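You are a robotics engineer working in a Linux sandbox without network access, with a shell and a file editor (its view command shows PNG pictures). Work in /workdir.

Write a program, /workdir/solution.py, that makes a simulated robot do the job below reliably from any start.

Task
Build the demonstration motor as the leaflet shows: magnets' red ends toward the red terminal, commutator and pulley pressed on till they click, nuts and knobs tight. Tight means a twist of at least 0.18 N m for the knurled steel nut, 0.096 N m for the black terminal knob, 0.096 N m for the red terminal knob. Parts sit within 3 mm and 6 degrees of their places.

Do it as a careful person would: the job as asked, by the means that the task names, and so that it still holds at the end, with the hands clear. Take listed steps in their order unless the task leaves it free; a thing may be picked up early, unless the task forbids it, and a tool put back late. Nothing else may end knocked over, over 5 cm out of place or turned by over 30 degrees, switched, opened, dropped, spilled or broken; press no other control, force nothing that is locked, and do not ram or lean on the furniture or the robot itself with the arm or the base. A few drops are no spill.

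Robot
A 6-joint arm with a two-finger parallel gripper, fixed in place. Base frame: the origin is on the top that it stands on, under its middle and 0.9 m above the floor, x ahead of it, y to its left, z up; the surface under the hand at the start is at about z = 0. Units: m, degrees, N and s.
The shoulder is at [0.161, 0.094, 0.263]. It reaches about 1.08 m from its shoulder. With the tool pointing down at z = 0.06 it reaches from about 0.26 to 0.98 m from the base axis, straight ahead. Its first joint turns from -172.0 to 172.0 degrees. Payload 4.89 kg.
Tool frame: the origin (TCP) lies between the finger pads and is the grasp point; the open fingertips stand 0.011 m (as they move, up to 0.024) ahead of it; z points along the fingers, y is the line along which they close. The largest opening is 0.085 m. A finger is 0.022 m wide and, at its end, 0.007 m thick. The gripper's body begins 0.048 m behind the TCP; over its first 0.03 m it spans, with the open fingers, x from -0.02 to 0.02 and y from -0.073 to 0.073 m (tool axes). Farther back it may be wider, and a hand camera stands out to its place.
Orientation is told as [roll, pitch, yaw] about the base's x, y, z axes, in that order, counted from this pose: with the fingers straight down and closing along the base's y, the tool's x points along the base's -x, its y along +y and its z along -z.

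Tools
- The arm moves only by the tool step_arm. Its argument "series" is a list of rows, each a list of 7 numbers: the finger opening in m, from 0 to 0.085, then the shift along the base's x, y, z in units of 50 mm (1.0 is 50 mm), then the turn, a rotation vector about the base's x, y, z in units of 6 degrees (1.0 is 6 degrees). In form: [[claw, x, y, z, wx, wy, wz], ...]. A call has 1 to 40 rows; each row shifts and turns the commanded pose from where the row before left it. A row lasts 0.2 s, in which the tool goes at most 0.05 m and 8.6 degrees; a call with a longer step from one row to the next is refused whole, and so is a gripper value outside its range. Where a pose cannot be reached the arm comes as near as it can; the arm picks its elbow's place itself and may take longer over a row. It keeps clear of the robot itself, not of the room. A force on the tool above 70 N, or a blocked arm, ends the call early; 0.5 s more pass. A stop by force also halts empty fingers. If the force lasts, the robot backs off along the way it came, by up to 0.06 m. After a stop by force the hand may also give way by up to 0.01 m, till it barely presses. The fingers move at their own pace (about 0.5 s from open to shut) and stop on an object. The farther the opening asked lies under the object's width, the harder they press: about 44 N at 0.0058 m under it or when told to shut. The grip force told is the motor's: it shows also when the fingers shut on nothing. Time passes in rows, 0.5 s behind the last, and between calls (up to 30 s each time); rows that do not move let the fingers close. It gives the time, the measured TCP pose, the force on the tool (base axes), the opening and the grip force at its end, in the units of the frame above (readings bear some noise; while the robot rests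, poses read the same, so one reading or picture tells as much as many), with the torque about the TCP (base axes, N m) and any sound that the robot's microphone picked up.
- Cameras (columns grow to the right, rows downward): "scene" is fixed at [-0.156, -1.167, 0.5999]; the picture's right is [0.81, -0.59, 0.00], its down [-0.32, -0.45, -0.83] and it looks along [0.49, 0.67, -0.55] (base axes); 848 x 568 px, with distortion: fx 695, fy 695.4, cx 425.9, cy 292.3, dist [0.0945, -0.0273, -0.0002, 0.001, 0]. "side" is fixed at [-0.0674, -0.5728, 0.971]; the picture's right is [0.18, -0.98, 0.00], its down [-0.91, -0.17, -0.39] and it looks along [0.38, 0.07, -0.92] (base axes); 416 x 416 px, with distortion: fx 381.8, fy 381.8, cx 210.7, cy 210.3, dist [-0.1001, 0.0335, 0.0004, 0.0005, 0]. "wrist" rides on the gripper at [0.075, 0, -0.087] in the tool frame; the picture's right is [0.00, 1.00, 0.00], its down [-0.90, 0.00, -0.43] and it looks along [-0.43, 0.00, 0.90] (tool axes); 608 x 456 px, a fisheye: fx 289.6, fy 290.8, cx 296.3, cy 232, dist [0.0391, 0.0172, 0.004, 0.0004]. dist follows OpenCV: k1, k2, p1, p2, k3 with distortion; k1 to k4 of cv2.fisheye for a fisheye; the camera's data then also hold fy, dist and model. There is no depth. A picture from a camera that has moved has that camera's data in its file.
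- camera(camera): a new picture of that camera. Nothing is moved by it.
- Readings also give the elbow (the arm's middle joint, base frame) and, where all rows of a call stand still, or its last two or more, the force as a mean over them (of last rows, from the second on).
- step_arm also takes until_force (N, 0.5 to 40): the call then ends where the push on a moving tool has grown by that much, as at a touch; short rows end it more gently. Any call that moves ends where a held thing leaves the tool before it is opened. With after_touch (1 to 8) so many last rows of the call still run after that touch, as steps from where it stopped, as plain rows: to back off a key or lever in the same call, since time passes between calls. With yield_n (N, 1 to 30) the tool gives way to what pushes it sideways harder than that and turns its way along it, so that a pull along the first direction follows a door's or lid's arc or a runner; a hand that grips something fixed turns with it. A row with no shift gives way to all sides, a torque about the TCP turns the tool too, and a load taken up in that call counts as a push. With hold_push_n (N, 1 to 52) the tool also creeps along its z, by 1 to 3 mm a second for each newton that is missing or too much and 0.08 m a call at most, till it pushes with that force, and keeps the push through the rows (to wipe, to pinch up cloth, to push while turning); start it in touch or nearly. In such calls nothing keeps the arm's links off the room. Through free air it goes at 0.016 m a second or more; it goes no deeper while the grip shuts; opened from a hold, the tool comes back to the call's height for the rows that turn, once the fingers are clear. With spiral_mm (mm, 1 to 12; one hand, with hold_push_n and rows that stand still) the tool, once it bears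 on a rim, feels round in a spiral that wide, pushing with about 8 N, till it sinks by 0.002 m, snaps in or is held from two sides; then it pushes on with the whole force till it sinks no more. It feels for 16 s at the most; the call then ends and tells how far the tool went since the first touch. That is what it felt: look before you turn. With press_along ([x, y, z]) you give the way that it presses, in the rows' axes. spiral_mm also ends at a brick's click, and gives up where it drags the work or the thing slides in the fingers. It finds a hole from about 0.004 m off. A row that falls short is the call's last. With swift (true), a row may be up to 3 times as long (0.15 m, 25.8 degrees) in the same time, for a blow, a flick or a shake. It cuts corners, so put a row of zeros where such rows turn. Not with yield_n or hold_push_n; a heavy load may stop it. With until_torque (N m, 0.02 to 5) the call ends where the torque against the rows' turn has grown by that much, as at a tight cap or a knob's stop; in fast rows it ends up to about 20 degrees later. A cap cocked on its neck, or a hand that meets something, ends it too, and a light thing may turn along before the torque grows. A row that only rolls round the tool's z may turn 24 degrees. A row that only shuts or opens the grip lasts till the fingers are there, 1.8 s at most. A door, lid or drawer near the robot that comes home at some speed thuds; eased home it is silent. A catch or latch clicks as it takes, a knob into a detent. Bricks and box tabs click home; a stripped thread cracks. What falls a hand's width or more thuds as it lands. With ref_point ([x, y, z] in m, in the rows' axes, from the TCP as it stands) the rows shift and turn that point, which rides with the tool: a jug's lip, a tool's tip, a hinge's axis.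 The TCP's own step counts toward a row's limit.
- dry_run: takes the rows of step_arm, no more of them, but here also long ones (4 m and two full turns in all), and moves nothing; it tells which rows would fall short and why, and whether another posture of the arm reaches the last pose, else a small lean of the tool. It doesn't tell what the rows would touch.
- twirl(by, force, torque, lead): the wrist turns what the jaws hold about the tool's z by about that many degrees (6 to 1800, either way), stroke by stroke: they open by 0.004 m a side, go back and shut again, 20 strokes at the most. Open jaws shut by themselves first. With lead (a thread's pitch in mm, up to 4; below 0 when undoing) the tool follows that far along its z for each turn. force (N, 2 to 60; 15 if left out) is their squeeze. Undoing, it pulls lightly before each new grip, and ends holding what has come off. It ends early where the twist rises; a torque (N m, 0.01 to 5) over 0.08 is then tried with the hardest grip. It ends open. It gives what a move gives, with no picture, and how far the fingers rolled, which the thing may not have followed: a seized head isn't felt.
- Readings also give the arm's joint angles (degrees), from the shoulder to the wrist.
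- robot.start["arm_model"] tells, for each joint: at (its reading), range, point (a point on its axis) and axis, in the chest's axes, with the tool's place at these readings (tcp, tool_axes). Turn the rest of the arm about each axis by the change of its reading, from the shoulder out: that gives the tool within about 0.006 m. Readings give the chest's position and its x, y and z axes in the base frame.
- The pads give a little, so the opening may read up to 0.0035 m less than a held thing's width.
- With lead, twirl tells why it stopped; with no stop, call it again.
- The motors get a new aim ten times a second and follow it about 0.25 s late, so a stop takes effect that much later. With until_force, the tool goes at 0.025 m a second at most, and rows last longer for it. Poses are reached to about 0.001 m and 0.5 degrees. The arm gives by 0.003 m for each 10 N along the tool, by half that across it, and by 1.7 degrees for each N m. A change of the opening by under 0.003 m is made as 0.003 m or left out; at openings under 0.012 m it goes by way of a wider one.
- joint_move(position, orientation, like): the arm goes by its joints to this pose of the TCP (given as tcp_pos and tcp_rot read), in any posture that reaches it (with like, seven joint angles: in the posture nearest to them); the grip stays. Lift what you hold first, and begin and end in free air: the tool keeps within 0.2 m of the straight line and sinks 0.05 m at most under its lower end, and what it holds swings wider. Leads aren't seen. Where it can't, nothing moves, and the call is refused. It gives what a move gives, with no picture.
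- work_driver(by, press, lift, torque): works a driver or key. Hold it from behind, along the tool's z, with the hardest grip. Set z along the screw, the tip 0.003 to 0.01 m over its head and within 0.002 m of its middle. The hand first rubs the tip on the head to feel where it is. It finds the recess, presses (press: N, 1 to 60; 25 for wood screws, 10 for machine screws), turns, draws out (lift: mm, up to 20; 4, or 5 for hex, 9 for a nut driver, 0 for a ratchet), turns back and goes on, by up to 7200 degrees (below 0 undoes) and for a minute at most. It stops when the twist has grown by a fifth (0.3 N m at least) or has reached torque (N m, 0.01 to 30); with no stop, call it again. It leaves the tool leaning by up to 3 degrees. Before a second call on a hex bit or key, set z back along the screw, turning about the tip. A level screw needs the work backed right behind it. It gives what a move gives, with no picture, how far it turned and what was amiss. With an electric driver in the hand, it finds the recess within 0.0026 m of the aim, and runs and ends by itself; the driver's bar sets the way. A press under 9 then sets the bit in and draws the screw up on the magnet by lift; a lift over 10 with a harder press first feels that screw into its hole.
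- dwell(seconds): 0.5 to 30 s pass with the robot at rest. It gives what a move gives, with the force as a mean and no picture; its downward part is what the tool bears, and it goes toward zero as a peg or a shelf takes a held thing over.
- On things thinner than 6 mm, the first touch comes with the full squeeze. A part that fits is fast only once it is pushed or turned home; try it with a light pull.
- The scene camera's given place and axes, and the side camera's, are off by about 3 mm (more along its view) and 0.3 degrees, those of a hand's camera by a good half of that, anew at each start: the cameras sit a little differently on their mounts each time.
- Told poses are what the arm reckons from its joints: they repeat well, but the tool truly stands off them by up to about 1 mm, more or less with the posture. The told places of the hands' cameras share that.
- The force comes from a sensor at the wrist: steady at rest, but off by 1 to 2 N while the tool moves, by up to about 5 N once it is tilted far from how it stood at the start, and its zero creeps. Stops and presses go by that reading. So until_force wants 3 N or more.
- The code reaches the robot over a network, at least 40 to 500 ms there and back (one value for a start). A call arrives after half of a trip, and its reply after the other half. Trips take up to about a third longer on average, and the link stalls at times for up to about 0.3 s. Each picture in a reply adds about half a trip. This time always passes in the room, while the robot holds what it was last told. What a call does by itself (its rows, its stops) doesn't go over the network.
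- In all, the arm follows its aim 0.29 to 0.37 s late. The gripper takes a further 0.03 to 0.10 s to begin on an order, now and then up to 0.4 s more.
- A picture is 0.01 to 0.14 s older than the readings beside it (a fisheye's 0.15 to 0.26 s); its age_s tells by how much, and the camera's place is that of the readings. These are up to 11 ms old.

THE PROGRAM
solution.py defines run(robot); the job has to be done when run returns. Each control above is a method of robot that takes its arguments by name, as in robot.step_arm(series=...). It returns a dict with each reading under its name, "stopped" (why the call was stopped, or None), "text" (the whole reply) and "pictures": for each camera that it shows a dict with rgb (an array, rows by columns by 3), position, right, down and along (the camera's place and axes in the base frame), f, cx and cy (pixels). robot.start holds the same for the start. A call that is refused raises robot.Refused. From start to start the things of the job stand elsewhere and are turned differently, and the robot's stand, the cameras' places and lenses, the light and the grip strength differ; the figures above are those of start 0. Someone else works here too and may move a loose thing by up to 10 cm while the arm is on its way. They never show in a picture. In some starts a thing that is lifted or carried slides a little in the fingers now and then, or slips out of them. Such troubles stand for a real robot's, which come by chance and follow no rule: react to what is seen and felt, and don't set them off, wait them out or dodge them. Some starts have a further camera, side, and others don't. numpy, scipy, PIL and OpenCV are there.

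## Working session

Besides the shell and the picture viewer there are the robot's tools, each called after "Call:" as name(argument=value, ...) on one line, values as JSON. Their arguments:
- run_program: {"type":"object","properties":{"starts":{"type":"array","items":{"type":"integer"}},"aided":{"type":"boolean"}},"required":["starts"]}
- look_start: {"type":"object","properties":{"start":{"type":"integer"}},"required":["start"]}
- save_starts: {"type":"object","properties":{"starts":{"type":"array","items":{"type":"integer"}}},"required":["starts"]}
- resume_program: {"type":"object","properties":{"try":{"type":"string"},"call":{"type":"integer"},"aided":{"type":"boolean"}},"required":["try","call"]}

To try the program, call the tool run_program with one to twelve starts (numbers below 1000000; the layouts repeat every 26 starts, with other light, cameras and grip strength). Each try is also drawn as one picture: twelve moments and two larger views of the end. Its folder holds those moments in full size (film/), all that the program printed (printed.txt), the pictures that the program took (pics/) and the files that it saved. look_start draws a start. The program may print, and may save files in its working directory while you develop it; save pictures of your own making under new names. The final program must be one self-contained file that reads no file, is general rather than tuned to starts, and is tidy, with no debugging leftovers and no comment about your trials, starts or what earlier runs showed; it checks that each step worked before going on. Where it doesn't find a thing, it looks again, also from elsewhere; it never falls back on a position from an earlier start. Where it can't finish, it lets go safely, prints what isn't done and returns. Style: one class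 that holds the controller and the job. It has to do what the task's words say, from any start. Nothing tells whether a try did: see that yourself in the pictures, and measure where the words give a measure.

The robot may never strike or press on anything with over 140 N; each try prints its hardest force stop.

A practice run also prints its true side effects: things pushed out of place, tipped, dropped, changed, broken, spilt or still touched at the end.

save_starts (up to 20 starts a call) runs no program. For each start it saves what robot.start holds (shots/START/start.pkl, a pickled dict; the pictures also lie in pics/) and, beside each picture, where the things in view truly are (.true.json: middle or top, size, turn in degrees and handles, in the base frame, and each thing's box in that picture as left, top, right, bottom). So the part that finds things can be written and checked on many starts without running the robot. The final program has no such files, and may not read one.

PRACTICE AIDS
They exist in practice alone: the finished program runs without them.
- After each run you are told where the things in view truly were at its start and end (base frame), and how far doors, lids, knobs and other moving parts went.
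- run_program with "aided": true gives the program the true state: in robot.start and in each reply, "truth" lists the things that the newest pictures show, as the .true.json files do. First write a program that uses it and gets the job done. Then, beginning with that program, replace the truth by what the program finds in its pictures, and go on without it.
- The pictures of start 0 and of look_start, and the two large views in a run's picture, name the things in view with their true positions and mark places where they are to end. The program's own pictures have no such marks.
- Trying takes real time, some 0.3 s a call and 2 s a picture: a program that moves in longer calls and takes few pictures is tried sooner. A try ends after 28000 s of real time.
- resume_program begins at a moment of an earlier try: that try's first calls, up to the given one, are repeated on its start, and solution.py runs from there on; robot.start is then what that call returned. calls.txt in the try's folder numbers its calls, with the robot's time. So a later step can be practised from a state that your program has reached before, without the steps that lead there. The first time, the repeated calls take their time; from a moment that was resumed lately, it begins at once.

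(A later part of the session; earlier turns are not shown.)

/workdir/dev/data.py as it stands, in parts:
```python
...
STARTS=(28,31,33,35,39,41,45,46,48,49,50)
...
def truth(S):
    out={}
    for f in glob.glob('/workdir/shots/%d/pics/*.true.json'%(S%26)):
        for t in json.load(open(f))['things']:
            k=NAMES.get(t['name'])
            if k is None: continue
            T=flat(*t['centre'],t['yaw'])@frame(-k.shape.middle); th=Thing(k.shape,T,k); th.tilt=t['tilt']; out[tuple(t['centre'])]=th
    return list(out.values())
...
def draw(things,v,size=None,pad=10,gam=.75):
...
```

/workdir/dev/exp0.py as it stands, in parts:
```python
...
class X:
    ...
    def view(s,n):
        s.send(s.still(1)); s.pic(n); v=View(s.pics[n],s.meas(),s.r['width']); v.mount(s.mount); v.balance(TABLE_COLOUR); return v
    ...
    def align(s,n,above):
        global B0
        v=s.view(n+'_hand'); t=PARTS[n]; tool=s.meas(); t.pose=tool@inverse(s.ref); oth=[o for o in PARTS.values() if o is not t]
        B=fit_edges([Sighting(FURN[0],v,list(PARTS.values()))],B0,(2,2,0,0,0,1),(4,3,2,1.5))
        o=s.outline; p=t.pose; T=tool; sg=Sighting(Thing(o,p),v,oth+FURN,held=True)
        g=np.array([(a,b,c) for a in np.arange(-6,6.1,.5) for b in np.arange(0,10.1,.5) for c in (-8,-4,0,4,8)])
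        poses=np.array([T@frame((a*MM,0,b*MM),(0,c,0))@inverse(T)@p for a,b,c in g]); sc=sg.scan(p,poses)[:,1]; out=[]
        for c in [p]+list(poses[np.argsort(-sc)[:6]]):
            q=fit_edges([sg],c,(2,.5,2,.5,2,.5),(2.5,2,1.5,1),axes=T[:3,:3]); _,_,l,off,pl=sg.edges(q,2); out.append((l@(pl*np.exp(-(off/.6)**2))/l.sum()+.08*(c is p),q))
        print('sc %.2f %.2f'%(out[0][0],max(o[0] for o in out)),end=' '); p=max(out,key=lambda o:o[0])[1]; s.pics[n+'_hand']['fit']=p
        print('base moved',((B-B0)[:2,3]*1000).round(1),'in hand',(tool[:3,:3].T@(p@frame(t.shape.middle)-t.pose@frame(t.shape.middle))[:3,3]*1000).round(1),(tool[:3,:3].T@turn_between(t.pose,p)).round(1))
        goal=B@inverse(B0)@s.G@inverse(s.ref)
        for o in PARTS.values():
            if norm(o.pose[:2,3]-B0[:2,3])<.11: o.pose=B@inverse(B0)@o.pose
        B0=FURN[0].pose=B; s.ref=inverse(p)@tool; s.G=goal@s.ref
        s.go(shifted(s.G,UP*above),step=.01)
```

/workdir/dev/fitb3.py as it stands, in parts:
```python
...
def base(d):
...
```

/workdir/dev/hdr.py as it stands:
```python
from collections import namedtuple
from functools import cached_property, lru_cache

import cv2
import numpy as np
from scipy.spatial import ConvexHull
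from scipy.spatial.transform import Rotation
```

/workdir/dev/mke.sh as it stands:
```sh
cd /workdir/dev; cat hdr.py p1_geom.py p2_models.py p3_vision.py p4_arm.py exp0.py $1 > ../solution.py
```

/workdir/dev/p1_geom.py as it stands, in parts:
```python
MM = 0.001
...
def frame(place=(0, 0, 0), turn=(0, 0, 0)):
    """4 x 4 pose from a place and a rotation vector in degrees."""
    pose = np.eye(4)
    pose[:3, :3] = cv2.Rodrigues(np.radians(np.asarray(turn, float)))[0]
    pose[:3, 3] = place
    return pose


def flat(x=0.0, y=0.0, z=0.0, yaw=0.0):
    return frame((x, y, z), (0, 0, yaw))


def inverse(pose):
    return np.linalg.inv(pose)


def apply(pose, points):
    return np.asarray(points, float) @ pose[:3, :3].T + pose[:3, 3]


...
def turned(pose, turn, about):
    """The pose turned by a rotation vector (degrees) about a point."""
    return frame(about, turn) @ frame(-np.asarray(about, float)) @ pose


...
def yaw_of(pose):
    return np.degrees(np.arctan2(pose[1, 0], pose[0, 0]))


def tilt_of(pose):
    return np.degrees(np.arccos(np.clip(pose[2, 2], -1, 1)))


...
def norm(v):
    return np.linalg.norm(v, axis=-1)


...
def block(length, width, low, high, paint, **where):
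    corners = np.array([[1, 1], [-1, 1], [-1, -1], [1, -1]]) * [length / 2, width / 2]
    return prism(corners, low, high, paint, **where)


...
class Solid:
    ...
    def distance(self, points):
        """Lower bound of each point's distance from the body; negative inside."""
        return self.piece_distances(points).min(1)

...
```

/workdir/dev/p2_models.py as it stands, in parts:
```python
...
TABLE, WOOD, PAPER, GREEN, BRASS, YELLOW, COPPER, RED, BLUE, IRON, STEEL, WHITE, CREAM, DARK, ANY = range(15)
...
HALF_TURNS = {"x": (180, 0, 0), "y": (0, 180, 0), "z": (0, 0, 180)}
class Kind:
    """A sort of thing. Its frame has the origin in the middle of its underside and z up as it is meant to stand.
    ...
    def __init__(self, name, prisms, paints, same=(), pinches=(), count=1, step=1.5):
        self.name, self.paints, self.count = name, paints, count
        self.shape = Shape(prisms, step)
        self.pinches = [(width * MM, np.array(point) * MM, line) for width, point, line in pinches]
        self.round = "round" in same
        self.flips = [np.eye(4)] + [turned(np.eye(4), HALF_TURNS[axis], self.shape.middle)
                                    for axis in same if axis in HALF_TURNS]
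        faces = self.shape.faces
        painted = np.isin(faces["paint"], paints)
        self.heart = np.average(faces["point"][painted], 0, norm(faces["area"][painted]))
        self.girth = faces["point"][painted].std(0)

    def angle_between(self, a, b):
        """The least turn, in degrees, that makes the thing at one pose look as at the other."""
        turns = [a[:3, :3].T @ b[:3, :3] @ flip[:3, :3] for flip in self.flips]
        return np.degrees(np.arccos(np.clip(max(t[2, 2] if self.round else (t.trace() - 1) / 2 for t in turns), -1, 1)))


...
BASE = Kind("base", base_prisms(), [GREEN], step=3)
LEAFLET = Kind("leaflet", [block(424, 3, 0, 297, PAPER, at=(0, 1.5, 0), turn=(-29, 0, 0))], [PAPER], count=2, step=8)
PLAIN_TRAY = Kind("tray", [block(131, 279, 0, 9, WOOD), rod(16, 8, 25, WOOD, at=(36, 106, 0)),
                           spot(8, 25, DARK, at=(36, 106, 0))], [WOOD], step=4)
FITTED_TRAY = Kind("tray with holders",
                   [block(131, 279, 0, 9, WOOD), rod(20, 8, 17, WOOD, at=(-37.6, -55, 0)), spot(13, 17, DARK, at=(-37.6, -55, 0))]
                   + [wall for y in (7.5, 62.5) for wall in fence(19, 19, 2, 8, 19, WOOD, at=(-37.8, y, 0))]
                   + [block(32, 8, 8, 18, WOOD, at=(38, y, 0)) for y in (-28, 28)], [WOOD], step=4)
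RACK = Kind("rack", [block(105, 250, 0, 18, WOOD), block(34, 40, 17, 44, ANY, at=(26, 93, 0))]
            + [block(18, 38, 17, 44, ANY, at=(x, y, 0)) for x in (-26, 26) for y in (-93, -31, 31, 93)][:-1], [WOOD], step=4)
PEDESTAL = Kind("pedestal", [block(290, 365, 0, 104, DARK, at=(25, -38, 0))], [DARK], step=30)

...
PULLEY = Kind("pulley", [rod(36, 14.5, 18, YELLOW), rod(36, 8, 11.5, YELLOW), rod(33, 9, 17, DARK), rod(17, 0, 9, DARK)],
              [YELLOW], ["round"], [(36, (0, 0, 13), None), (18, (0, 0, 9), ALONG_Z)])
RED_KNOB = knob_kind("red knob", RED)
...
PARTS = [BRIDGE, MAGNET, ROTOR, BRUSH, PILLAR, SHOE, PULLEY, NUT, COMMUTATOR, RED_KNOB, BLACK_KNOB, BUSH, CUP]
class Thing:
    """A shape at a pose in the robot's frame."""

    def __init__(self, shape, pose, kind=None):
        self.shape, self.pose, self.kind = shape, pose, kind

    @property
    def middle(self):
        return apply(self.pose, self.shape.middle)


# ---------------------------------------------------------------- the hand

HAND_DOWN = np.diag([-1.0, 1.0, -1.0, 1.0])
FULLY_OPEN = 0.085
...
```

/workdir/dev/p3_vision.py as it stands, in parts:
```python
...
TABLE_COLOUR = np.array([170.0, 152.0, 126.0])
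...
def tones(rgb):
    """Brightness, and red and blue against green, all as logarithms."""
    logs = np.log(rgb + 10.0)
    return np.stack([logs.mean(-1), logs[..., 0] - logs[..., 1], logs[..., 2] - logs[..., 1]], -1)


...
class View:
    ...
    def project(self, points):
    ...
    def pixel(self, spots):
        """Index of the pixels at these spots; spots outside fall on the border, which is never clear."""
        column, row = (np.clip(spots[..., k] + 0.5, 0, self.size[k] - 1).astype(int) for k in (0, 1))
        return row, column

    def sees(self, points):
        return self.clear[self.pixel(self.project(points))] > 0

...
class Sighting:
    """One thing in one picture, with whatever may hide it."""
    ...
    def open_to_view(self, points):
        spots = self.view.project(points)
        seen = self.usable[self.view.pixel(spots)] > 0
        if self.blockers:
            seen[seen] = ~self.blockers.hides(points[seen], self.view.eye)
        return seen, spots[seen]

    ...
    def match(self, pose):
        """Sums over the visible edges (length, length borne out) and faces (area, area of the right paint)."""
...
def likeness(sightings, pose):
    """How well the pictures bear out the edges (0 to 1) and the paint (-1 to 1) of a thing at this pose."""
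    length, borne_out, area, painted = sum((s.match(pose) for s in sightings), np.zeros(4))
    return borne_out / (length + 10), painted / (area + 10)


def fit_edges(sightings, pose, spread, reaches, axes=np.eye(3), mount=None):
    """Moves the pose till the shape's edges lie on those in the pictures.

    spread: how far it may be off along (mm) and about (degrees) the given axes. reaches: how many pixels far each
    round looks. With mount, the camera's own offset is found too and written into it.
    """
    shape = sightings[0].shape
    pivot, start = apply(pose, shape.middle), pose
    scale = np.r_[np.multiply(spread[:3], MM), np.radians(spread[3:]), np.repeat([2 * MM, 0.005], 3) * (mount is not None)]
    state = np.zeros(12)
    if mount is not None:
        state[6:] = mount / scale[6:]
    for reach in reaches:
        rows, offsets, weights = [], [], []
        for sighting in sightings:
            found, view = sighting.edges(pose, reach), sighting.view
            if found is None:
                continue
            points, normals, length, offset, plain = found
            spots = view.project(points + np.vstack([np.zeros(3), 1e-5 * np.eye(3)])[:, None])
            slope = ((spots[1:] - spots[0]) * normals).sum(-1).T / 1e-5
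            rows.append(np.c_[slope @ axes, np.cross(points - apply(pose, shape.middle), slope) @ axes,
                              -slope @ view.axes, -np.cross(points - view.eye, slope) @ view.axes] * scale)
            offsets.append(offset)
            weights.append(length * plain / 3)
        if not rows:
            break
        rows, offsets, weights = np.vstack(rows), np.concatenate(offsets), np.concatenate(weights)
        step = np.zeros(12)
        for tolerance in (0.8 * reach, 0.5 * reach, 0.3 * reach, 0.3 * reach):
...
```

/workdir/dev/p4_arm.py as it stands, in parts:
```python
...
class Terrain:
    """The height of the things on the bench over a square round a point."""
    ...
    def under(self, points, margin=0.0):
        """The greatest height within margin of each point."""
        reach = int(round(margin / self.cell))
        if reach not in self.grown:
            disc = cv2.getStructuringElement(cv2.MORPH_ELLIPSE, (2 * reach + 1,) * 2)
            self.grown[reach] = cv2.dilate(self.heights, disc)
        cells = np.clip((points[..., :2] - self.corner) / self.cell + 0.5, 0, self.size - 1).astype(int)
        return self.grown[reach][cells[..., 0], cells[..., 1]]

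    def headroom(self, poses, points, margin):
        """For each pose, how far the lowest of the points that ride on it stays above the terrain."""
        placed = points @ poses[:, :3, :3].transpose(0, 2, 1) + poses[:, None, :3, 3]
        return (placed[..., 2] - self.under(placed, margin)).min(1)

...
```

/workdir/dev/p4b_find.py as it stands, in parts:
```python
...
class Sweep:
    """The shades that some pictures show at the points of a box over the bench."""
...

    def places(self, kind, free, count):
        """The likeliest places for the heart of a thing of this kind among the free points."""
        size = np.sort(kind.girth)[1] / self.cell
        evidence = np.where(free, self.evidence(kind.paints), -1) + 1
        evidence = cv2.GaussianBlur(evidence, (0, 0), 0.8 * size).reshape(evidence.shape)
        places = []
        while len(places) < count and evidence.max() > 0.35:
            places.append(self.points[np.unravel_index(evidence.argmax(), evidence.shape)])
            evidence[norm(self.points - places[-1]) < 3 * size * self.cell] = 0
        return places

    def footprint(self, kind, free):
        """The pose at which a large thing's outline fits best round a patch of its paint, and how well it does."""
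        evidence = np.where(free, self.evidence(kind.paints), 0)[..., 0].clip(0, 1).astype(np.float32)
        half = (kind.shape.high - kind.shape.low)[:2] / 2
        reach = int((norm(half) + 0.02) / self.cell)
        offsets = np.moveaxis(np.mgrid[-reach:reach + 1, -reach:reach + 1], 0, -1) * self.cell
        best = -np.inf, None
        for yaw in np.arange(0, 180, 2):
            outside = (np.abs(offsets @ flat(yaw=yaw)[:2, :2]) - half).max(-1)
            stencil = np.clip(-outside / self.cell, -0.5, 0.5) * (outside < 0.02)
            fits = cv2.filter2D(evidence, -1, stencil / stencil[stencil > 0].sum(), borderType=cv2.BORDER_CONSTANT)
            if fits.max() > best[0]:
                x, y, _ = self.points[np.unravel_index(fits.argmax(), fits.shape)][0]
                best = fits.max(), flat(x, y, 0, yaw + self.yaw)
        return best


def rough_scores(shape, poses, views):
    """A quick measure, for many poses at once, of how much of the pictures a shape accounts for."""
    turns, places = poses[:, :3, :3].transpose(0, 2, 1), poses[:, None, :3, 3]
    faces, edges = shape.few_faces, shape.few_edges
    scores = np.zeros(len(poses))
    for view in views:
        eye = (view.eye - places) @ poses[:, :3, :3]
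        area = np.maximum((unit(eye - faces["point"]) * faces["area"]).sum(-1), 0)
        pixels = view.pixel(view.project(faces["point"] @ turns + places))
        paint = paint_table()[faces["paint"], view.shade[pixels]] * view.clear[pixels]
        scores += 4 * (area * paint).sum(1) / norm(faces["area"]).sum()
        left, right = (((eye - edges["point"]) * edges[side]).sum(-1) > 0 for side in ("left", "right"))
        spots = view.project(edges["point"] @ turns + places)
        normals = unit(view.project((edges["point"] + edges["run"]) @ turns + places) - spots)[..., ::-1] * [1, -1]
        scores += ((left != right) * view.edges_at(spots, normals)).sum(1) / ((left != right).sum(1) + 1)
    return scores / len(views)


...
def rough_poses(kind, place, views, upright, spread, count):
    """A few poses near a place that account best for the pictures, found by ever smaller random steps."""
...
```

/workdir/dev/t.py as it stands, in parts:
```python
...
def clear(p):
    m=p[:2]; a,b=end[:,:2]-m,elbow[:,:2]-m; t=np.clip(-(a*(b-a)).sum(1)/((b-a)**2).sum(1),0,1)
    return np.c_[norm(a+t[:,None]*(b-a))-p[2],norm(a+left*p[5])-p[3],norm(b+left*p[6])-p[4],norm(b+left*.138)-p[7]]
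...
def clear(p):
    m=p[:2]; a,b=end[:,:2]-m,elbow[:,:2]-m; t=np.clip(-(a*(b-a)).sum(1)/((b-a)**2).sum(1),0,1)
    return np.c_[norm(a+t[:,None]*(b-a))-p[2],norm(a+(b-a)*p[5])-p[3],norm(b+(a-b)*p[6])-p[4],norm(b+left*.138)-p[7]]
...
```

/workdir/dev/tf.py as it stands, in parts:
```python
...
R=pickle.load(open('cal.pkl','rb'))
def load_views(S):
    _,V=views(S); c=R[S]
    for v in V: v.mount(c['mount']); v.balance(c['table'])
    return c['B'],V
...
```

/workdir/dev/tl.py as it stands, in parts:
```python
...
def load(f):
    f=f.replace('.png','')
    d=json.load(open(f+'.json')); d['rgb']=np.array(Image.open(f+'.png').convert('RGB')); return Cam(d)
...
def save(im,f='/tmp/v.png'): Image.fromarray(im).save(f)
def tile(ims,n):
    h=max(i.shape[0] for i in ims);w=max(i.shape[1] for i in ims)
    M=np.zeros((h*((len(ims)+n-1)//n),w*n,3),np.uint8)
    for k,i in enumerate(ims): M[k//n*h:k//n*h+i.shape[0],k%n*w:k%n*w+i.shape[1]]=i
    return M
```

View /tmp/v.png

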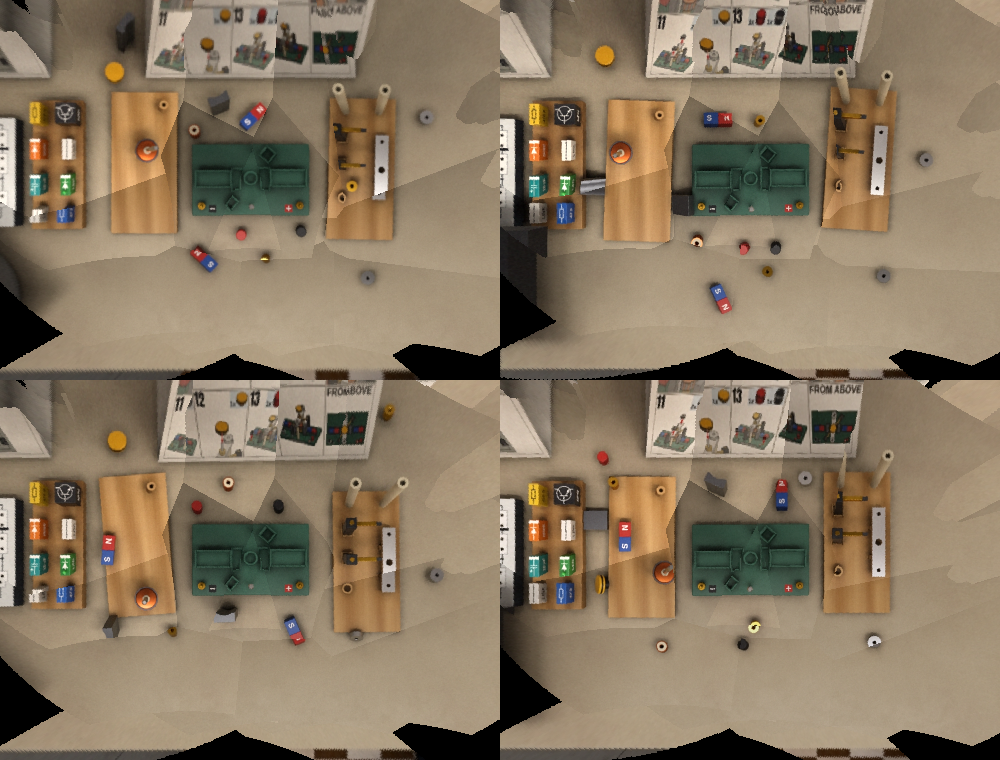

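```bash
cd /workdir/dev; cp p4b_find.py p4b_old.py
python - <<'EOF'
import re
s=open('p2_models.py').read()
s=s.replace('''        self.flips = [np.eye(4)] + [turned(np.eye(4), HALF_TURNS[axis], self.shape.middle)
                                    for axis in same if axis in HALF_TURNS]
''','''        half_turns = {axis: turned(np.eye(4), turn, self.shape.middle) for axis, turn in HALF_TURNS.items()}
        self.flips = [np.eye(4)] + [half_turns[axis] for axis in same if axis in half_turns]
        self.lookalikes = [np.eye(4)]
        for flip in half_turns.values():
            if all(self.angle_between(flip, other) > 90 for other in self.lookalikes):
                self.lookalikes.append(flip)
''')
s=s.replace('''    """A shape at a pose in the robot's frame."""

    def __init__(self, shape, pose, kind=None):
        self.shape, self.pose, self.kind = shape, pose, kind
''','''    """A thing of some kind, or a bare shape, at a pose in the robot's frame."""

    def __init__(self, what, pose):
        self.kind, self.shape = (what, what.shape) if isinstance(what, Kind) else (None, what)
        self.pose = pose
''')
s=s.replace('''        return apply(self.pose, self.shape.middle)
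''','''        return apply(self.pose, self.shape.middle)

    def depth_of(self, points):
        """How far inside the thing each point lies; negative outside."""
        return -self.shape.distance(apply(inverse(self.pose), points))
''')
open('p2_models.py','w').write(s)
s=open('p3_vision.py').read()
s=s.replace('''def fit_edges(sightings, pose, spread, reaches, axes=np.eye(3), mount=None):''','''def fit_edges(sightings, pose, spread, reaches, axes=np.eye(3), mount=None, hinge=None):''')
s=s.replace('''    round looks. With mount, the camera's own offset is found too and written into it.
    """
    shape = sightings[0].shape
    pivot, start = apply(pose, shape.middle), pose''','''    round looks. With mount, the camera's own offset is found too and written into it. The shape turns about its
    middle, or about its point hinge.
    """
    if not sightings:
        return pose
    hinge = sightings[0].shape.middle if hinge is None else hinge
    pivot, start = apply(pose, hinge), pose''')
s=s.replace("np.cross(points - apply(pose, shape.middle), slope)","np.cross(points - apply(pose, hinge), slope)")
open('p3_vision.py','w').write(s)
s=open('data.py').read()
s=s.replace("Thing(k.shape,T,k)","Thing(k,T)")
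open('data.py','w').write(s)
s=open('p4b_find.py').read()
a=s.index('    def footprint'); b=s.index('def rough_scores')
s=s[:a]+'''    def footprints(self, kind, free, count):
        """The poses at which a large thing's outline fits best round a patch of its paint."""
        evidence = np.where(free, self.evidence(kind.paints), 0)[..., 0].clip(0, 1).astype(np.float32)
        half = (kind.shape.high - kind.shape.low)[:2] / 2
        reach = int((norm(half) + 0.02) / self.cell)
        offsets = np.moveaxis(np.mgrid[-reach:reach + 1, -reach:reach + 1], 0, -1) * self.cell
        fits = []
        for yaw in range(0, 180, 2):
            outside = (np.abs(offsets @ flat(yaw=yaw)[:2, :2]) - half).max(-1)
            stencil = np.clip(-outside / self.cell, -0.5, 0.5) * (outside < 0.02)
            fits.append(cv2.filter2D(evidence, -1, stencil / stencil[stencil > 0].sum(), borderType=cv2.BORDER_CONSTANT))
        fit, yaws, points = np.max(fits, 0), 2 * np.argmax(fits, 0), self.points[:, :, 0]
        poses = []
        while len(poses) < count and fit.max() > 0.12:
            best = np.unravel_index(fit.argmax(), fit.shape)
            poses.append(flat(*points[best][:2], 0, yaws[best] + self.yaw))
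            fit[norm(points - points[best]) < half.min()] = 0
        return poses


'''+s[b:]
s+='''

def table_colour(views, centre, radius):
    """The commonest colour that these pictures of one camera show on the bench round a point."""
    points = np.mgrid[-radius:radius:60j, -radius:radius:60j, 0:1].reshape(3, -1).T + centre * [1, 1, 0]
    colours = np.vstack([view.smooth[view.pixel(view.project(points))][view.sees(points)] for view in views])
    offness = tones(colours) - tones(TABLE_COLOUR)
    likely = (norm(offness[:, 1:]) < 0.25) & (np.abs(offness[:, 0]) < 0.7)
    if likely.sum() < 50:
        return TABLE_COLOUR
    colours, offness = colours[likely], offness[likely]
    some = offness[::1 + len(offness) // 400, 1:]
    alike = norm(some[:, None] - offness[:, 1:]) < 0.025
    bare = alike[(alike.sum(1) * np.exp(-(norm(some) / 0.2) ** 2)).argmax()]
    return np.median(colours[bare & (offness[:, 0] >= np.median(offness[bare, 0]))], 0)


def clearest(views, thing, others, count):
    """Sightings of a thing in the pictures that show most of it."""
    points = apply(thing.pose, thing.shape.few_faces["point"][:60])
    near = sorted(views, key=lambda view: -(view.sees(points) / norm(points - view.eye)).sum())[:count + 3]
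    sightings = [Sighting(thing, view, others) for view in near]
    shown = [s.open_to_view(points)[0].sum() / norm(s.view.eye - thing.middle) for s in sightings]
    return [sightings[k] for k in np.argsort(shown)[::-1][:count] if shown[k] > 0]


def merit(sightings, pose):
    """From about 0.2 for a chance likeness to 1 for a thing that the pictures show just so."""
    edges, paint = likeness(sightings, pose)
    return 0.65 * edges + 0.35 * paint


class Bench:
    """What is known to be where."""

    LOW, HIGH = np.array([-0.48, -0.38]), np.array([0.5, 0.42])
    DOUBTFUL, SURE = 0.45, 0.68

    def __init__(self):
        self.base = None
        self.fixtures = [Thing(PEDESTAL, np.eye(4))]
        self.loose, self.built = [], []

    def things(self, but=None):
        return [thing for thing in [self.base, *self.fixtures, *self.built, *self.loose] if thing not in (None, but)]

    def missing(self, kind):
        return kind.count - sum(thing.kind is kind for thing in self.things())

    def move_base(self, pose):
        for thing in self.built:
            thing.pose = pose @ inverse(self.base.pose) @ thing.pose
        self.base.pose = pose

    def find_large(self, kinds, views, sweep, free, tries):
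        """The large thing of one of these kinds whose outline the pictures bear out best, or None."""
        best = 0, None
        for footprint in sweep.footprints(kinds[0], free, tries):
            for kind, yaw in product(kinds, (0, 180)):
                thing = Thing(kind, footprint @ flat(yaw=yaw) @ frame(-kind.shape.middle * [1, 1, 0]))
                sightings = clearest(views, thing, self.things(), 4)
                for slide in (0, -0.02, 0.02) if kind is LEAFLET else (0,):
                    pose = fit_edges(sightings, thing.pose @ flat(slide), (6, 6, 0, 0, 0, 2), (6, 4, 3, 2))
                    length, borne_out, _, _ = sum((s.match(pose) for s in sightings), np.zeros(4))
                    if borne_out - 0.2 * length > best[0]:
                        best = borne_out - 0.2 * length, Thing(kind, pose)
        return best[1]

    def find_fixtures(self, views):
        for kinds, height, tries in (((PLAIN_TRAY, FITTED_TRAY), 9 * MM, 1), ((RACK,), 18 * MM, 1), ((LEAFLET,), 0, 3)):
            sweep = Sweep(views, self.base.pose, (-0.9, -0.35), (0.55, 0.5), 5 * MM, [height])
            for _ in range(sum(self.missing(kind) for kind in kinds)):
                free = Terrain(self.things(), self.base.middle, 1.0, 4 * MM).under(sweep.points, 0.01) == 0
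                found = self.find_large([kind for kind in kinds if self.missing(kind)], views, sweep, free, tries)
                self.fixtures += [found] if found else []

    def identify(self, kind, place, views):
        """The pose near a place at which a part of this kind matches the pictures best, and its merit."""
        sightings = clearest(views, Thing(kind, frame(place - kind.heart)), self.things(), 4)
        best = 0, None
        for upright in (True, False) if len(sightings) > 1 else ():
            loose = (0, 0, 0 if kind.round else 8) if upright else (12, 12, 12)
            starts = rough_poses(kind, place, [s.view for s in sightings[:3]], upright, (3, 3, 4, *loose), 2 if upright else 5)
            poses = [fit_edges(sightings, pose, (3, 3, 3, *loose), (4, 3, 2)) for pose in starts]
            pose = max(poses, key=lambda pose: merit(sightings, pose))
            for flip in kind.lookalikes:
                flipped = fit_edges(sightings, pose @ flip, (3, 3, 3, *loose), (3, 2, 1.5))
                best = max(best, (merit(sightings, flipped) + 0.03 * upright, flipped), key=lambda guess: guess[0])
            if not 0.15 < best[0] < self.SURE:
                break
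        return best

    def find_parts(self, views, low, high, heights):
        """Looks for the missing parts in a box that is given in the base's frame."""
        sweep = Sweep(views, self.base.pose, low, high, 4 * MM, heights)
        floor = Terrain([self.base, *self.fixtures], self.base.middle, 0.7, 2 * MM)
        decor = Terrain([thing for thing in self.fixtures if thing.kind in (RACK, LEAFLET, PEDESTAL)], self.base.middle, 0.7, 4 * MM)
        free = (sweep.points[..., 2] > floor.under(sweep.points) - 0.01) & (decor.under(sweep.points) == 0)
        taken = lambda thing: self.mask(free, sweep.points, thing)
        for thing in self.loose + self.built:
            taken(thing)
        guesses = []
        for kind in PARTS:
            wanted = self.missing(kind)
            for place in sweep.places(kind, free, wanted + 3) if wanted else ():
                score, pose = self.identify(kind, place, views)
                guesses.append((score, Thing(kind, pose)))
        return guesses
'''
open('p4b_find.py','w').write(s)
s=open('hdr.py').read()
s=s.replace("from functools import cached_property, lru_cache\n","from functools import cached_property, lru_cache\nfrom itertools import product\n")
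open('hdr.py','w').write(s)
EOF
cat > tb.py <<'EOF'
from tf import *
out={}
for S in STARTS:
    B,V=load_views(S); t0=time.time(); c=table_colour(V[:3],B[:3,3],.3)
    b=Bench(); sw=Sweep(V[:1]+V[4:6],np.eye(4),(-.3,-1.1),(1.1,.6),.005,[.02]); b.base=b.find_large([BASE],V[:1]+V[4:6],sw,True,1); q=inverse(B)@b.base.pose
    line='col %s base %.1f %.1f %.1f'%((c-R[S]['table']).round(),*(q[:2,3]*1000),yaw_of(q)); b.base.pose=B
    b.find_fixtures(V)
    for t in b.fixtures[1:]:
        q=inverse(B)@t.pose; line+=' | %s (%.0f %.0f %.0f)'%(t.kind.name[:6],*(q[:2,3]*1000),yaw_of(q))
    print(S,line,'%.1f'%(time.time()-t0)); out[S]=[(t.kind.name,t.pose) for t in b.fixtures[1:]]
pickle.dump(out,open('furn.pkl','wb'))
EOF
python tb.py
```

```text
28 col [13. 12.  9.] base 0.1 -1.7 -0.7 | tray (-212 35 -0) | tray w (221 22 -1) | rack (-378 29 -180) | leafle (2 208 0) | leafle (-616 209 -0) 6.4
31 col [9. 9. 7.] base 0.2 -0.4 -0.0 | tray (-226 28 1) | tray w (212 35 -0) | rack (-376 29 1) | leafle (2 208 -0) | leafle (-617 209 -0) 6.9
33 col [-3. -2. -1.] base 0.3 -0.3 -0.0 | tray (-223 19 -2) | tray w (217 41 -4) | rack (-371 28 2) | leafle (-615 209 -0) | leafle (12 208 0) 7.5
35 col [1. 2. 2.] base -0.3 -0.9 -0.1 | tray (-212 35 -0) | tray w (239 30 1) | rack (-376 29 1) | leafle (-12 208 0) | leafle (-618 209 -0) 6.5
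39 col [2. 2. 3.] base 0.3 -0.3 -0.0 | tray (-198 41 1) | tray w (212 35 -0) | rack (-378 30 180) | leafle (-616 209 -0) | leafle (11 208 -0) 6.9
41 col [1. 1. 1.] base 0.2 -0.4 -0.0 | tray (-226 30 5) | tray w (231 -3 1) | rack (-377 29 -180) | leafle (28 203 1) | leafle (-616 209 -1) 7.6
45 col [-2. -2. -2.] base -0.0 -0.4 -0.0 | tray (-212 35 -0) | tray w (245 5 -6) | rack (-378 29 180) | leafle (2 208 0) | leafle (-616 209 -0) 6.0
46 col [-0.  0. -0.] base 0.2 -0.1 0.1 | tray (-208 18 180) | tray w (227 45 -3) | rack (-378 30 -180) | leafle (2 208 0) | leafle (-616 208 -0) 5.8
48 col [0. 0. 1.] base 0.1 -0.4 0.0 | tray (-212 35 0) | tray w (222 25 -3) | rack (-376 28 1) | leafle (7 207 -0) | leafle (-616 209 -0) 5.5
49 col [7. 7. 7.] base 0.3 -0.3 0.1 | tray (-217 26 -0) | tray w (212 35 -0) | rack (-377 29 1) | leafle (3 208 -0) | leafle (-616 209 -0) 6.0
50 col [-6. -5. -3.] base 0.3 -0.2 0.1 | tray (-212 35 0) | tray w (204 32 3) | rack (-378 29 180) | leafle (2 209 0) | leafle (-616 209 -0) 5.8
```

```bash
cd /workdir/dev; python - <<'EOF'
s=open('p2_models.py').read()
a=s.index('RACK = Kind'); b=s.index('PEDESTAL = ')
s=s[:a]+'''RACK = Kind("rack", [block(105, 250, 0, 18, WOOD)]
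            + [block(34 if x * y > 1000 else 18, 39, 17, 44, ANY, at=(x, y, 0)) for x in (-26, 26) for y in (-93, -31, 31, 93)],
            [WOOD], step=4)
'''+s[b:]
open('p2_models.py','w').write(s)
s=open('p4b_find.py').read()
a=s.index('        taken = lambda')
s=s[:a]+'''        for thing in self.loose + self.built:
            free &= ~sweep.inside(thing)
        guesses = []
        for kind in PARTS:
            for place in sweep.places(kind, free, self.missing(kind) + 3):
                if not self.missing(kind):
                    break
                score, pose = self.identify(kind, place, views)
                guesses.append((score, Thing(kind, pose)))
        return guesses
'''
s=s.replace('''    def places(self, kind''','''    def inside(self, thing):
        near = norm(self.points - thing.middle) < thing.shape.radius + self.cell
        near[near] = thing.depth_of(self.points[near]) > -self.cell
        return near

    def places(self, kind''')
open('p4b_find.py','w').write(s)
EOF
python tb.py >/dev/null
cat > tp.py <<'EOF'
from tf import *
FK={k.name:k for k in (PLAIN_TRAY,FITTED_TRAY,RACK,LEAFLET)}
def bench(S):
    B,V=load_views(S); b=Bench(); b.base=Thing(BASE,B); b.fixtures+=[Thing(FK[n],p) for n,p in pickle.load(open('furn.pkl','rb'))[S]]; return b,V
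if __name__=='__main__':
  for S in map(int,sys.argv[1:]):
    b,V=bench(S); t0=time.time(); G=b.find_parts(V,b.LOW,b.HIGH,[.008,.017,.026,.035,.046]); T=truth(S); print(S,'%.0fs'%(time.time()-t0)); last=None
    for sc,t in G:
        if t.kind is not last: print('\n  %-12s'%t.kind.name[:12],end=''); last=t.kind
        if t.pose is None: print(' none',end=''); continue
        m=min(T,key=lambda o:norm(o.middle-t.middle)); d=norm(m.middle-t.middle)
        print(' | %.2f %s t%.0f'%(sc,('OK%.1f'%(d*1000) if m.kind is t.kind else '@'+m.kind.name[-5:]) if d<.03 else '?',tilt_of(t.pose)),end='')
    print()
EOF
(python tp.py 28 > /tmp/a.txt &  python tp.py 33 > /tmp/b.txt; wait); cat /tmp/a.txt /tmp/b.txt
```

```text
28 37s

  bridge       | 0.58 ? t0 | 0.59 ? t129 | 0.58 ? t0 | 0.58 ? t0
  bar magnet   | 0.84 OK0.9 t0 | 0.81 OK0.4 t0 | 0.84 OK0.9 t0 | 0.84 OK0.7 t0 | 0.05 ? t0
  rotor        | 0.74 OK0.9 t0 none none none
  brush holder | 0.68 OK0.8 t0 | 0.66 OK1.1 t1 | 0.06 @ knob t180 | 0.54 OK4.8 t1 | 0.59 ? t102
  pillar       | 0.59 OK1.1 t0 | 0.59 OK1.8 t0 | 0.52 OK7.1 t0 | 0.54 OK8.8 t0 | 0.59 OK1.8 t0
  pole shoe    | 0.81 OK0.6 t0 | 0.53 OK14.7 t0 | 0.81 OK0.6 t0 | 0.44 ? t180 | 0.59 ? t0
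  pulley       | 0.65 ? t0 | 0.65 ? t0 none none
  knurled nut  none | 0.55 ? t8 | 0.58 ? t149 | 0.48 ? t0 | 0.51 ? t0
  commutator   | 0.49 ? t121 | 0.52 @rotor t76 | 0.47 @rotor t180 | 0.54 ? t101
  red knob     | 0.67 @agnet t64 | 0.69 @agnet t64 | 0.82 ? t0 | 0.03 ? t0
  black knob   | 0.54 @older t90 | 0.58 @older t0 | 0.74 OK1.0 t0 | 0.50 @older t92
  flanged bush | 0.69 OK0.8 t0 | 0.51 @g cup t0 | 0.69 OK0.8 t0 | 0.26 ? t0
  bearing cup  | 0.59 @ bush t180 | 0.73 OK1.2 t180 | 0.58 @ bush t180 | 0.73 OK1.1 t180
33 37s

  bridge       | 0.64 ? t127 | 0.65 ? t0 | 0.51 ? t150 | 0.54 ? t115
  bar magnet   | 0.91 OK0.5 t0 | 0.90 OK0.9 t0 | 0.91 OK0.5 t0 | 0.90 OK0.9 t0 | 0.91 OK0.5 t0
  rotor        | 0.81 OK1.4 t0 none none | 0.31 ? t154
  brush holder | 0.84 OK1.3 t0 | 0.82 OK1.3 t0 | 0.80 OK1.4 t0 | 0.33 @ shoe t135 | 0.63 ? t89
  pillar       | 0.70 OK0.9 t0 | 0.68 OK1.3 t180 | 0.60 OK15.7 t0 | 0.64 OK17.6 t0 | 0.52 ? t179
  pole shoe    | 0.82 OK1.3 t59 | 0.71 OK1.9 t136 none none none
  pulley       | 0.70 ? t0 | 0.70 ? t0 none none
  knurled nut  | 0.01 @ shoe t0 | 0.53 @ shoe t98 | 0.46 ? t0 | 0.57 ? t19 | 0.56 ? t0
  commutator   | 0.60 @rotor t89 | 0.55 ? t98 | 0.55 @rotor t139 | 0.53 @rotor t180
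  red knob     | 0.68 @agnet t56 | 0.66 @agnet t45 | 0.88 ? t0 | 0.68 @agnet t55
  black knob   | 0.63 @older t0 | 0.62 @older t0 | 0.55 @older t0 | 0.42 @ shoe t0
  flanged bush | 0.61 @g cup t13 | 0.77 OK1.1 t0 | 0.36 ? t119 | 0.79 ? t53
  bearing cup  | 0.82 OK0.7 t180 | 0.56 @ bush t163 | 0.35 ? t110 | 0.71 ? t133
```

```bash
cd /workdir/dev; cat > tp2.py <<'EOF'
from tp import *
S=int(sys.argv[1]); b,V=bench(S); G=b.find_parts(V,b.LOW,b.HIGH,[.008,.017,.026,.035,.046]); T=truth(S); ims=[]; seen=[]
for sc,t in G:
    if t.pose is None or sc<.45 or any(o.kind is t.kind and norm(o.middle-t.middle)<.004 for o in seen): continue
    seen.append(t); sg=clearest(V,t,b.things(),4)
    if not sg: continue
    im=draw([t],sg[0].view,140); q=apply(inverse(b.base.pose),t.middle)*1000
    cv2.putText(im,'%s %.2f'%(t.kind.name[-6:],sc),(2,12),0,.42,(0,255,255),1); cv2.putText(im,'%.0f %.0f %.0f'%tuple(q),(2,135),0,.42,(0,255,255),1); cv2.putText(im,'%.2f %.2f'%likeness(sg,t.pose),(2,120),0,.42,(0,255,255),1); ims.append(im)
save(tile(ims,8))
EOF
python tp2.py 33
```

```text
(no output)
```

View /tmp/v.png

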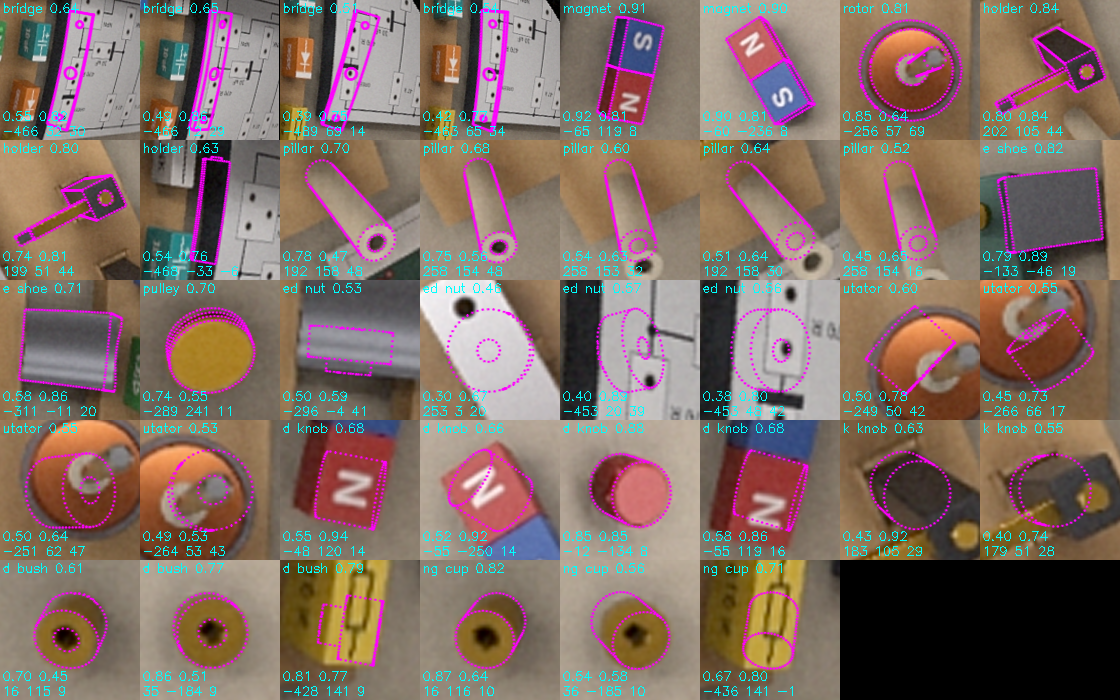

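```bash
cd /workdir/dev; python - <<'EOF'
s=open('p4_arm.py').read()
s=s.replace('''        """The greatest height within margin of each point."""
        reach = int(round(margin / self.cell))
        if reach not in self.grown:
            disc = cv2.getStructuringElement(cv2.MORPH_ELLIPSE, (2 * reach + 1,) * 2)
            self.grown[reach] = cv2.dilate(self.heights, disc)
''','''        """The greatest height within margin of each point; for a negative margin, the least."""
        reach = int(round(margin / self.cell))
        if reach not in self.grown:
            disc = cv2.getStructuringElement(cv2.MORPH_ELLIPSE, (2 * abs(reach) + 1,) * 2)
            self.grown[reach] = (cv2.dilate if reach > 0 else cv2.erode)(self.heights, disc)
''')
open('p4_arm.py','w').write(s)
s=open('p4b_find.py').read()
a=s.index('    def places(self'); b=s.index('    def footprints')
s=s[:a]+'''    def blobs(self, kind, free):
        """For each point, how likely the heart of a thing of this kind lies there (0 to 2)."""
        evidence = np.where(free, self.evidence(kind.paints), -1) + 1
        return cv2.GaussianBlur(evidence, (0, 0), 0.8 * kind.girth / self.cell).reshape(evidence.shape)

'''+s[b:]
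a=s.index('    def identify')
s=s[:a]+'''    def identify(self, kind, place, views, floor):
        """The best guess for a part of this kind near a place."""
        sightings = clearest(views, Thing(kind, frame(place - kind.heart)), self.things(), 4)
        best = Guess(0, None)
        for upright in (True, False) if len(sightings) > 1 else ():
            pictures = [s.view for s in sightings[:3]]
            if upright:
                spread = (3, 3, 0.5, 0, 0, 0 if kind.round else 8)
                levels = {floor.under(place, margin).round(3) for margin in (-0.012, kind.shape.radius / 2)}
                starts = [pose for level in levels if level < place[2] + 0.01
                          for pose in rough_poses(kind, np.r_[place[:2], level + kind.heart[2]], pictures, True, spread, 2)]
            else:
                spread = (3, 3, 3, 12, 12, 12)
                starts = rough_poses(kind, place, pictures, False, spread, 5)
            if starts:
                poses = [fit_edges(sightings, pose, spread, (4, 3, 2)) for pose in starts]
                pose = max(poses, key=lambda pose: merit(sightings, pose) - self.unrest(kind, pose, floor))
                poses = [fit_edges(sightings, pose @ flip, spread, (3, 2, 1.5)) for flip in kind.lookalikes]
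                pose = max(poses, key=lambda pose: support(sightings, pose))
                score = merit(sightings, pose) - self.unrest(kind, pose, floor) + 0.04 * upright
                best = Guess(score, Thing(kind, pose)) if score > best.score else best
            if best.score > self.SURE:
                break
        return best

    @staticmethod
    def unrest(kind, pose, floor):
        """A fine for a pose at which a part would float over the things under it, or sink into them."""
        floating, sunk = (floor.headroom(pose[None], kind.shape.points, margin)[0] for margin in (0.006, -0.012))
        return 25 * max(floating - 2 * MM, -sunk - 2 * MM, 0)

    def find_parts(self, views, low, high, heights):
        """Looks for the missing parts in a box that is given in the base's frame."""
        sweep = Sweep(views, self.base.pose, np.maximum(low, self.LOW), np.minimum(high, self.HIGH), 4 * MM, heights)
        decor = [thing for thing in self.fixtures if thing.kind in (RACK, LEAFLET, PEDESTAL)]
        free = Terrain(decor, self.base.middle, 0.7, 4 * MM).under(sweep.points, 4 * MM) == 0
        for thing in self.things():
            free &= ~sweep.inside(thing, -3 * MM if thing.kind not in PARTS else 4 * MM)
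        for kind in filter(self.missing, PARTS):
            rivals = [other for other in PARTS if other.paints == kind.paints and self.missing(other)]
            floor = Terrain(self.things(), self.base.middle, 0.7, 2 * MM)
            blobs, guesses = sweep.blobs(kind, free), []
            for _ in range(self.missing(kind) + 4):
                if blobs.max() < 0.3 or sum(guess.score > self.SURE for guess in guesses) >= self.missing(kind):
                    break
                place = sweep.points[np.unravel_index(blobs.argmax(), blobs.shape)]
                blobs[norm(sweep.points - place) < 3 * kind.girth] = 0
                guess = max((self.identify(rival, place, views, floor) for rival in rivals), key=lambda g: g.score)
                if guess.score > self.DOUBTFUL:
                    blobs[sweep.inside(guess.thing, 8 * MM)] = 0
                    guesses += [guess] * (guess.thing.kind is kind)
                DEBUG.append(guess)
            for score, thing in sorted(guesses, key=lambda g: -g.score):
                if self.missing(kind) and not self.overlaps(thing):
                    self.loose.append(thing)
                    free &= ~sweep.inside(thing, 4 * MM)

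    def overlaps(self, thing):
        points = apply(thing.pose, thing.shape.few_faces["point"])
        return any((other.depth_of(points) > MM).mean() > 0.15 for other in self.loose + self.built)
'''
s=s.replace('''    def inside(self, thing):
        near = norm(self.points - thing.middle) < thing.shape.radius + self.cell
        near[near] = thing.depth_of(self.points[near]) > -self.cell
''','''    def inside(self, thing, margin):
        near = norm(self.points - thing.middle) < thing.shape.radius + margin
        near[near] = thing.depth_of(self.points[near]) > -margin
''')
s=s.replace('''class Bench:''','''def support(sightings, pose):
    """How much of the pictures a pose explains, to choose between poses that look nearly the same."""
    length, borne_out, _, painted = sum((s.match(pose) for s in sightings), np.zeros(4))
    return borne_out - 0.35 * length + 0.2 * painted


Guess = namedtuple("Guess", "score thing")
DEBUG = []


class Bench:''')
s=s.replace("np.array([-0.48, -0.38])","np.array([-0.42, -0.38])")
open('p4b_find.py','w').write(s)
s=open('p2_models.py').read()
s=s.replace('self.girth = faces["point"][painted].std(0)','self.girth = np.median(faces["point"][painted].std(0))')
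open('p2_models.py','w').write(s)
EOF
cat > tp.py <<'EOF'
from tf import *
FK={k.name:k for k in (PLAIN_TRAY,FITTED_TRAY,RACK,LEAFLET)}
def bench(S):
    B,V=load_views(S); b=Bench(); b.base=Thing(BASE,B); b.fixtures+=[Thing(FK[n],p) for n,p in pickle.load(open('furn.pkl','rb'))[S]]; return b,V
def uptilt(t): return min(tilt_of(t.pose@f) for f in t.kind.flips)
if __name__=='__main__':
  for S in map(int,sys.argv[1:]):
    b,V=bench(S); t0=time.time(); DEBUG.clear(); b.find_parts(V,b.LOW,b.HIGH,[.008,.017,.026,.035,.046]); T=truth(S); line='%d %.0fs n%d '%(S,time.time()-t0,len(DEBUG)); sc={id(g.thing):g.score for g in DEBUG}; errs=[]
    for t in b.loose:
        m=min(T,key=lambda o:norm(o.middle-t.middle)); d=norm(m.middle-t.middle); line+='%s %.2f'%(t.kind.name[-4:],sc[id(t)])
        ok=m.kind is t.kind and d<.003 and abs(uptilt(t)-min(m.tilt,180-m.tilt))<6 and (m.tilt>3 or t.kind.angle_between(t.pose,m.pose)<6)
        if t.kind in (PULLEY,RED_KNOB) and d>.02: line+=' t%.0f'%uptilt(t)
        elif not ok: line+=' BAD(%s d%.0f t%.0f/%.0f a%.0f)'%(m.kind.name[-4:],d*1000,uptilt(t),m.tilt,t.kind.angle_between(t.pose,m.pose))
        line+=', '
    rej=[g for g in DEBUG if g.thing and g.thing not in b.loose and g.score>.4 and not b.overlaps(g.thing)]
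    print(line,'MISSING' if len(b.loose)<18 else '',[k.name for k in PARTS if b.missing(k)],'rej',[(g.thing.kind.name[-4:],round(float(g.score),2)) for g in rej])
    pickle.dump([(t.kind.name,t.pose) for t in b.loose],open('/tmp/loose%d.pkl'%S,'wb'))
EOF
export OMP_NUM_THREADS=1; (python tp.py 28 31 33 35 39 41 > /tmp/a.txt 2>&1 &  python tp.py 45 46 48 49 50 > /tmp/b.txt 2>&1; wait); cat /tmp/a.txt /tmp/b.txt
```

```text
28 32s n43 idge 0.67, gnet 0.85, gnet 0.82, otor 0.75, lder 0.72, lder 0.69, llar 0.62, llar 0.61, shoe 0.82, shoe 0.53 BAD(shoe d15 t0/0 a90), lley 0.66 t0,  nut 0.59,  nut 0.58, ator 0.60, knob 0.83 t0, knob 0.76, bush 0.70,  cup 0.74 BAD( cup d1 t180/0 a180),   [] rej [('idge', 0.51), ('idge', 0.5), ('idge', 0.62), ('knob', 0.76), ('llar', 0.61), ('shoe', 0.42), ('lley', 0.65), (' nut', 0.52), (' nut', 0.42), (' nut', 0.5), (' nut', 0.5)]
31 22s n32 idge 0.55 BAD(idge d16 t0/0 a0), gnet 0.88, gnet 0.87, otor 0.73, lder 0.77, lder 0.74, llar 0.65, llar 0.64, shoe 0.84, shoe 0.81, lley 0.73 t0,  nut 0.79,  nut 0.76, ator 0.75, knob 0.79 t0, knob 0.83, bush 0.73,  cup 0.82 BAD( cup d1 t180/0 a180),   [] rej [('idge', 0.52), ('knob', 0.83), ('llar', 0.63), ('llar', 0.63), (' nut', 0.4), (' nut', 0.52)]
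33 24s n28 idge 0.62 BAD(idge d9 t0/0 a0), gnet 0.92, gnet 0.91, otor 0.82, lder 0.86, lder 0.81, llar 0.74, llar 0.73, shoe 0.82, shoe 0.80, lley 0.69 t0,  nut 0.77, ator 0.71, knob 0.89 t0, knob 0.81, bush 0.78,  cup 0.84 BAD( cup d1 t180/0 a180),  MISSING ['knurled nut'] rej [('idge', 0.48), ('idge', 0.4), (' cup', 0.84)]
35 14s n30 idge 0.70, gnet 0.91, gnet 0.88, otor 0.77, lder 0.84, lder 0.83, llar 0.75, llar 0.73, shoe 0.92,  nut 0.79,  nut 0.77, ator 0.70, knob 0.90 t0, knob 0.88, bush 0.80,  cup 0.78,  MISSING ['pole shoe', 'pulley'] rej [(' nut', 0.5)]
39 18s n33 idge 0.58 BAD(idge d15 t0/0 a0), gnet 0.90, gnet 0.89, otor 0.76, lder 0.78, lder 0.77, llar 0.72, llar 0.72, shoe 0.90, shoe 0.83,  nut 0.78,  nut 0.76, ator 0.60, knob 0.85 t0, knob 0.76, bush 0.76,  cup 0.86 BAD( cup d1 t180/0 a180),  MISSING ['pulley'] rej [('idge', 0.43), (' nut', 0.58), (' cup', 0.86)]
41 28s n35 idge 0.59 BAD(idge d14 t0/0 a0), gnet 0.90, gnet 0.87, otor 0.83, lder 0.83, lder 0.80, llar 0.72, llar 0.71, shoe 0.87, shoe 0.83, lley 0.68 t0,  nut 0.64,  nut 0.47 BAD(idge d37 t80/0 a80), ator 0.69, knob 0.88 t0, knob 0.86,  cup 0.77 BAD( cup d0 t180/0 a180),  MISSING ['flanged bush'] rej [('idge', 0.54), (' cup', 0.77)]
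45 23s n39 idge 0.60 BAD(idge d16 t0/0 a0), gnet 0.91, gnet 0.88, otor 0.77, lder 0.83, lder 0.80, llar 0.72, llar 0.72, shoe 0.82, shoe 0.79,  nut 0.70,  nut 0.63, ator 0.68, knob 0.89 t0, bush 0.76,  cup 0.85 BAD( cup d1 t180/0 a180),  MISSING ['pulley', 'black knob'] rej [('idge', 0.51), ('idge', 0.55), ('idge', 0.47), (' nut', 0.45), (' nut', 0.56)]
46 20s n35 idge 0.57, gnet 0.88, gnet 0.88, otor 0.70, lder 0.78, lder 0.77, llar 0.71, llar 0.71, shoe 0.93, lley 0.79 t0,  nut 0.76,  nut 0.71, ator 0.62, knob 0.86 t0, knob 0.81, bush 0.71,  cup 0.76,  MISSING ['pole shoe'] rej [('idge', 0.57), ('idge', 0.54), ('idge', 0.47), ('llar', 0.67), (' nut', 0.47), (' cup', 0.76)]
48 34s n44 idge 0.63, gnet 0.86, gnet 0.80, otor 0.69, lder 0.73, lder 0.73, llar 0.68, llar 0.66, shoe 0.82, shoe 0.65 BAD(shoe d7 t89/90 a113), lley 0.71 t0,  nut 0.67,  nut 0.63, ator 0.65, knob 0.76 t0, knob 0.76, bush 0.66,  cup 0.74 BAD( cup d1 t180/0 a180),   [] rej [('idge', 0.43), ('idge', 0.41), ('llar', 0.64), ('llar', 0.66), ('llar', 0.62), ('shoe', 0.48), (' nut', 0.41), (' nut', 0.51), (' nut', 0.48), ('ator', 0.48), ('knob', 0.43), (' cup', 0.63), (' cup', 0.74)]
49 25s n38 idge 0.69 BAD(idge d3 t0/0 a0), gnet 0.90, gnet 0.88, otor 0.82, lder 0.82, lder 0.80, llar 0.78, llar 0.71, shoe 0.88, shoe 0.58 BAD(shoe d12 t89/90 a90),  nut 0.74, ator 0.75, knob 0.87 t0, knob 0.82, bush 0.67,  cup 0.89 BAD( cup d2 t180/0 a180),  MISSING ['pulley', 'knurled nut'] rej [(' nut', 0.44), (' nut', 0.43), (' cup', 0.89), ('bush', 0.43), (' cup', 0.4), (' cup', 0.45)]
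50 22s n31 idge 0.48 BAD(idge d19 t0/0 a0), gnet 0.91, gnet 0.86, otor 0.76, lder 0.83, lder 0.80, llar 0.72, llar 0.71, shoe 0.89, shoe 0.87, lley 0.76 t0,  nut 0.81,  nut 0.67, knob 0.87 t0, knob 0.81, bush 0.77,  cup 0.83 BAD( cup d1 t180/0 a180),  MISSING ['commutator'] rej [('idge', 0.48), ('idge', 0.43), (' cup', 0.83)]
```

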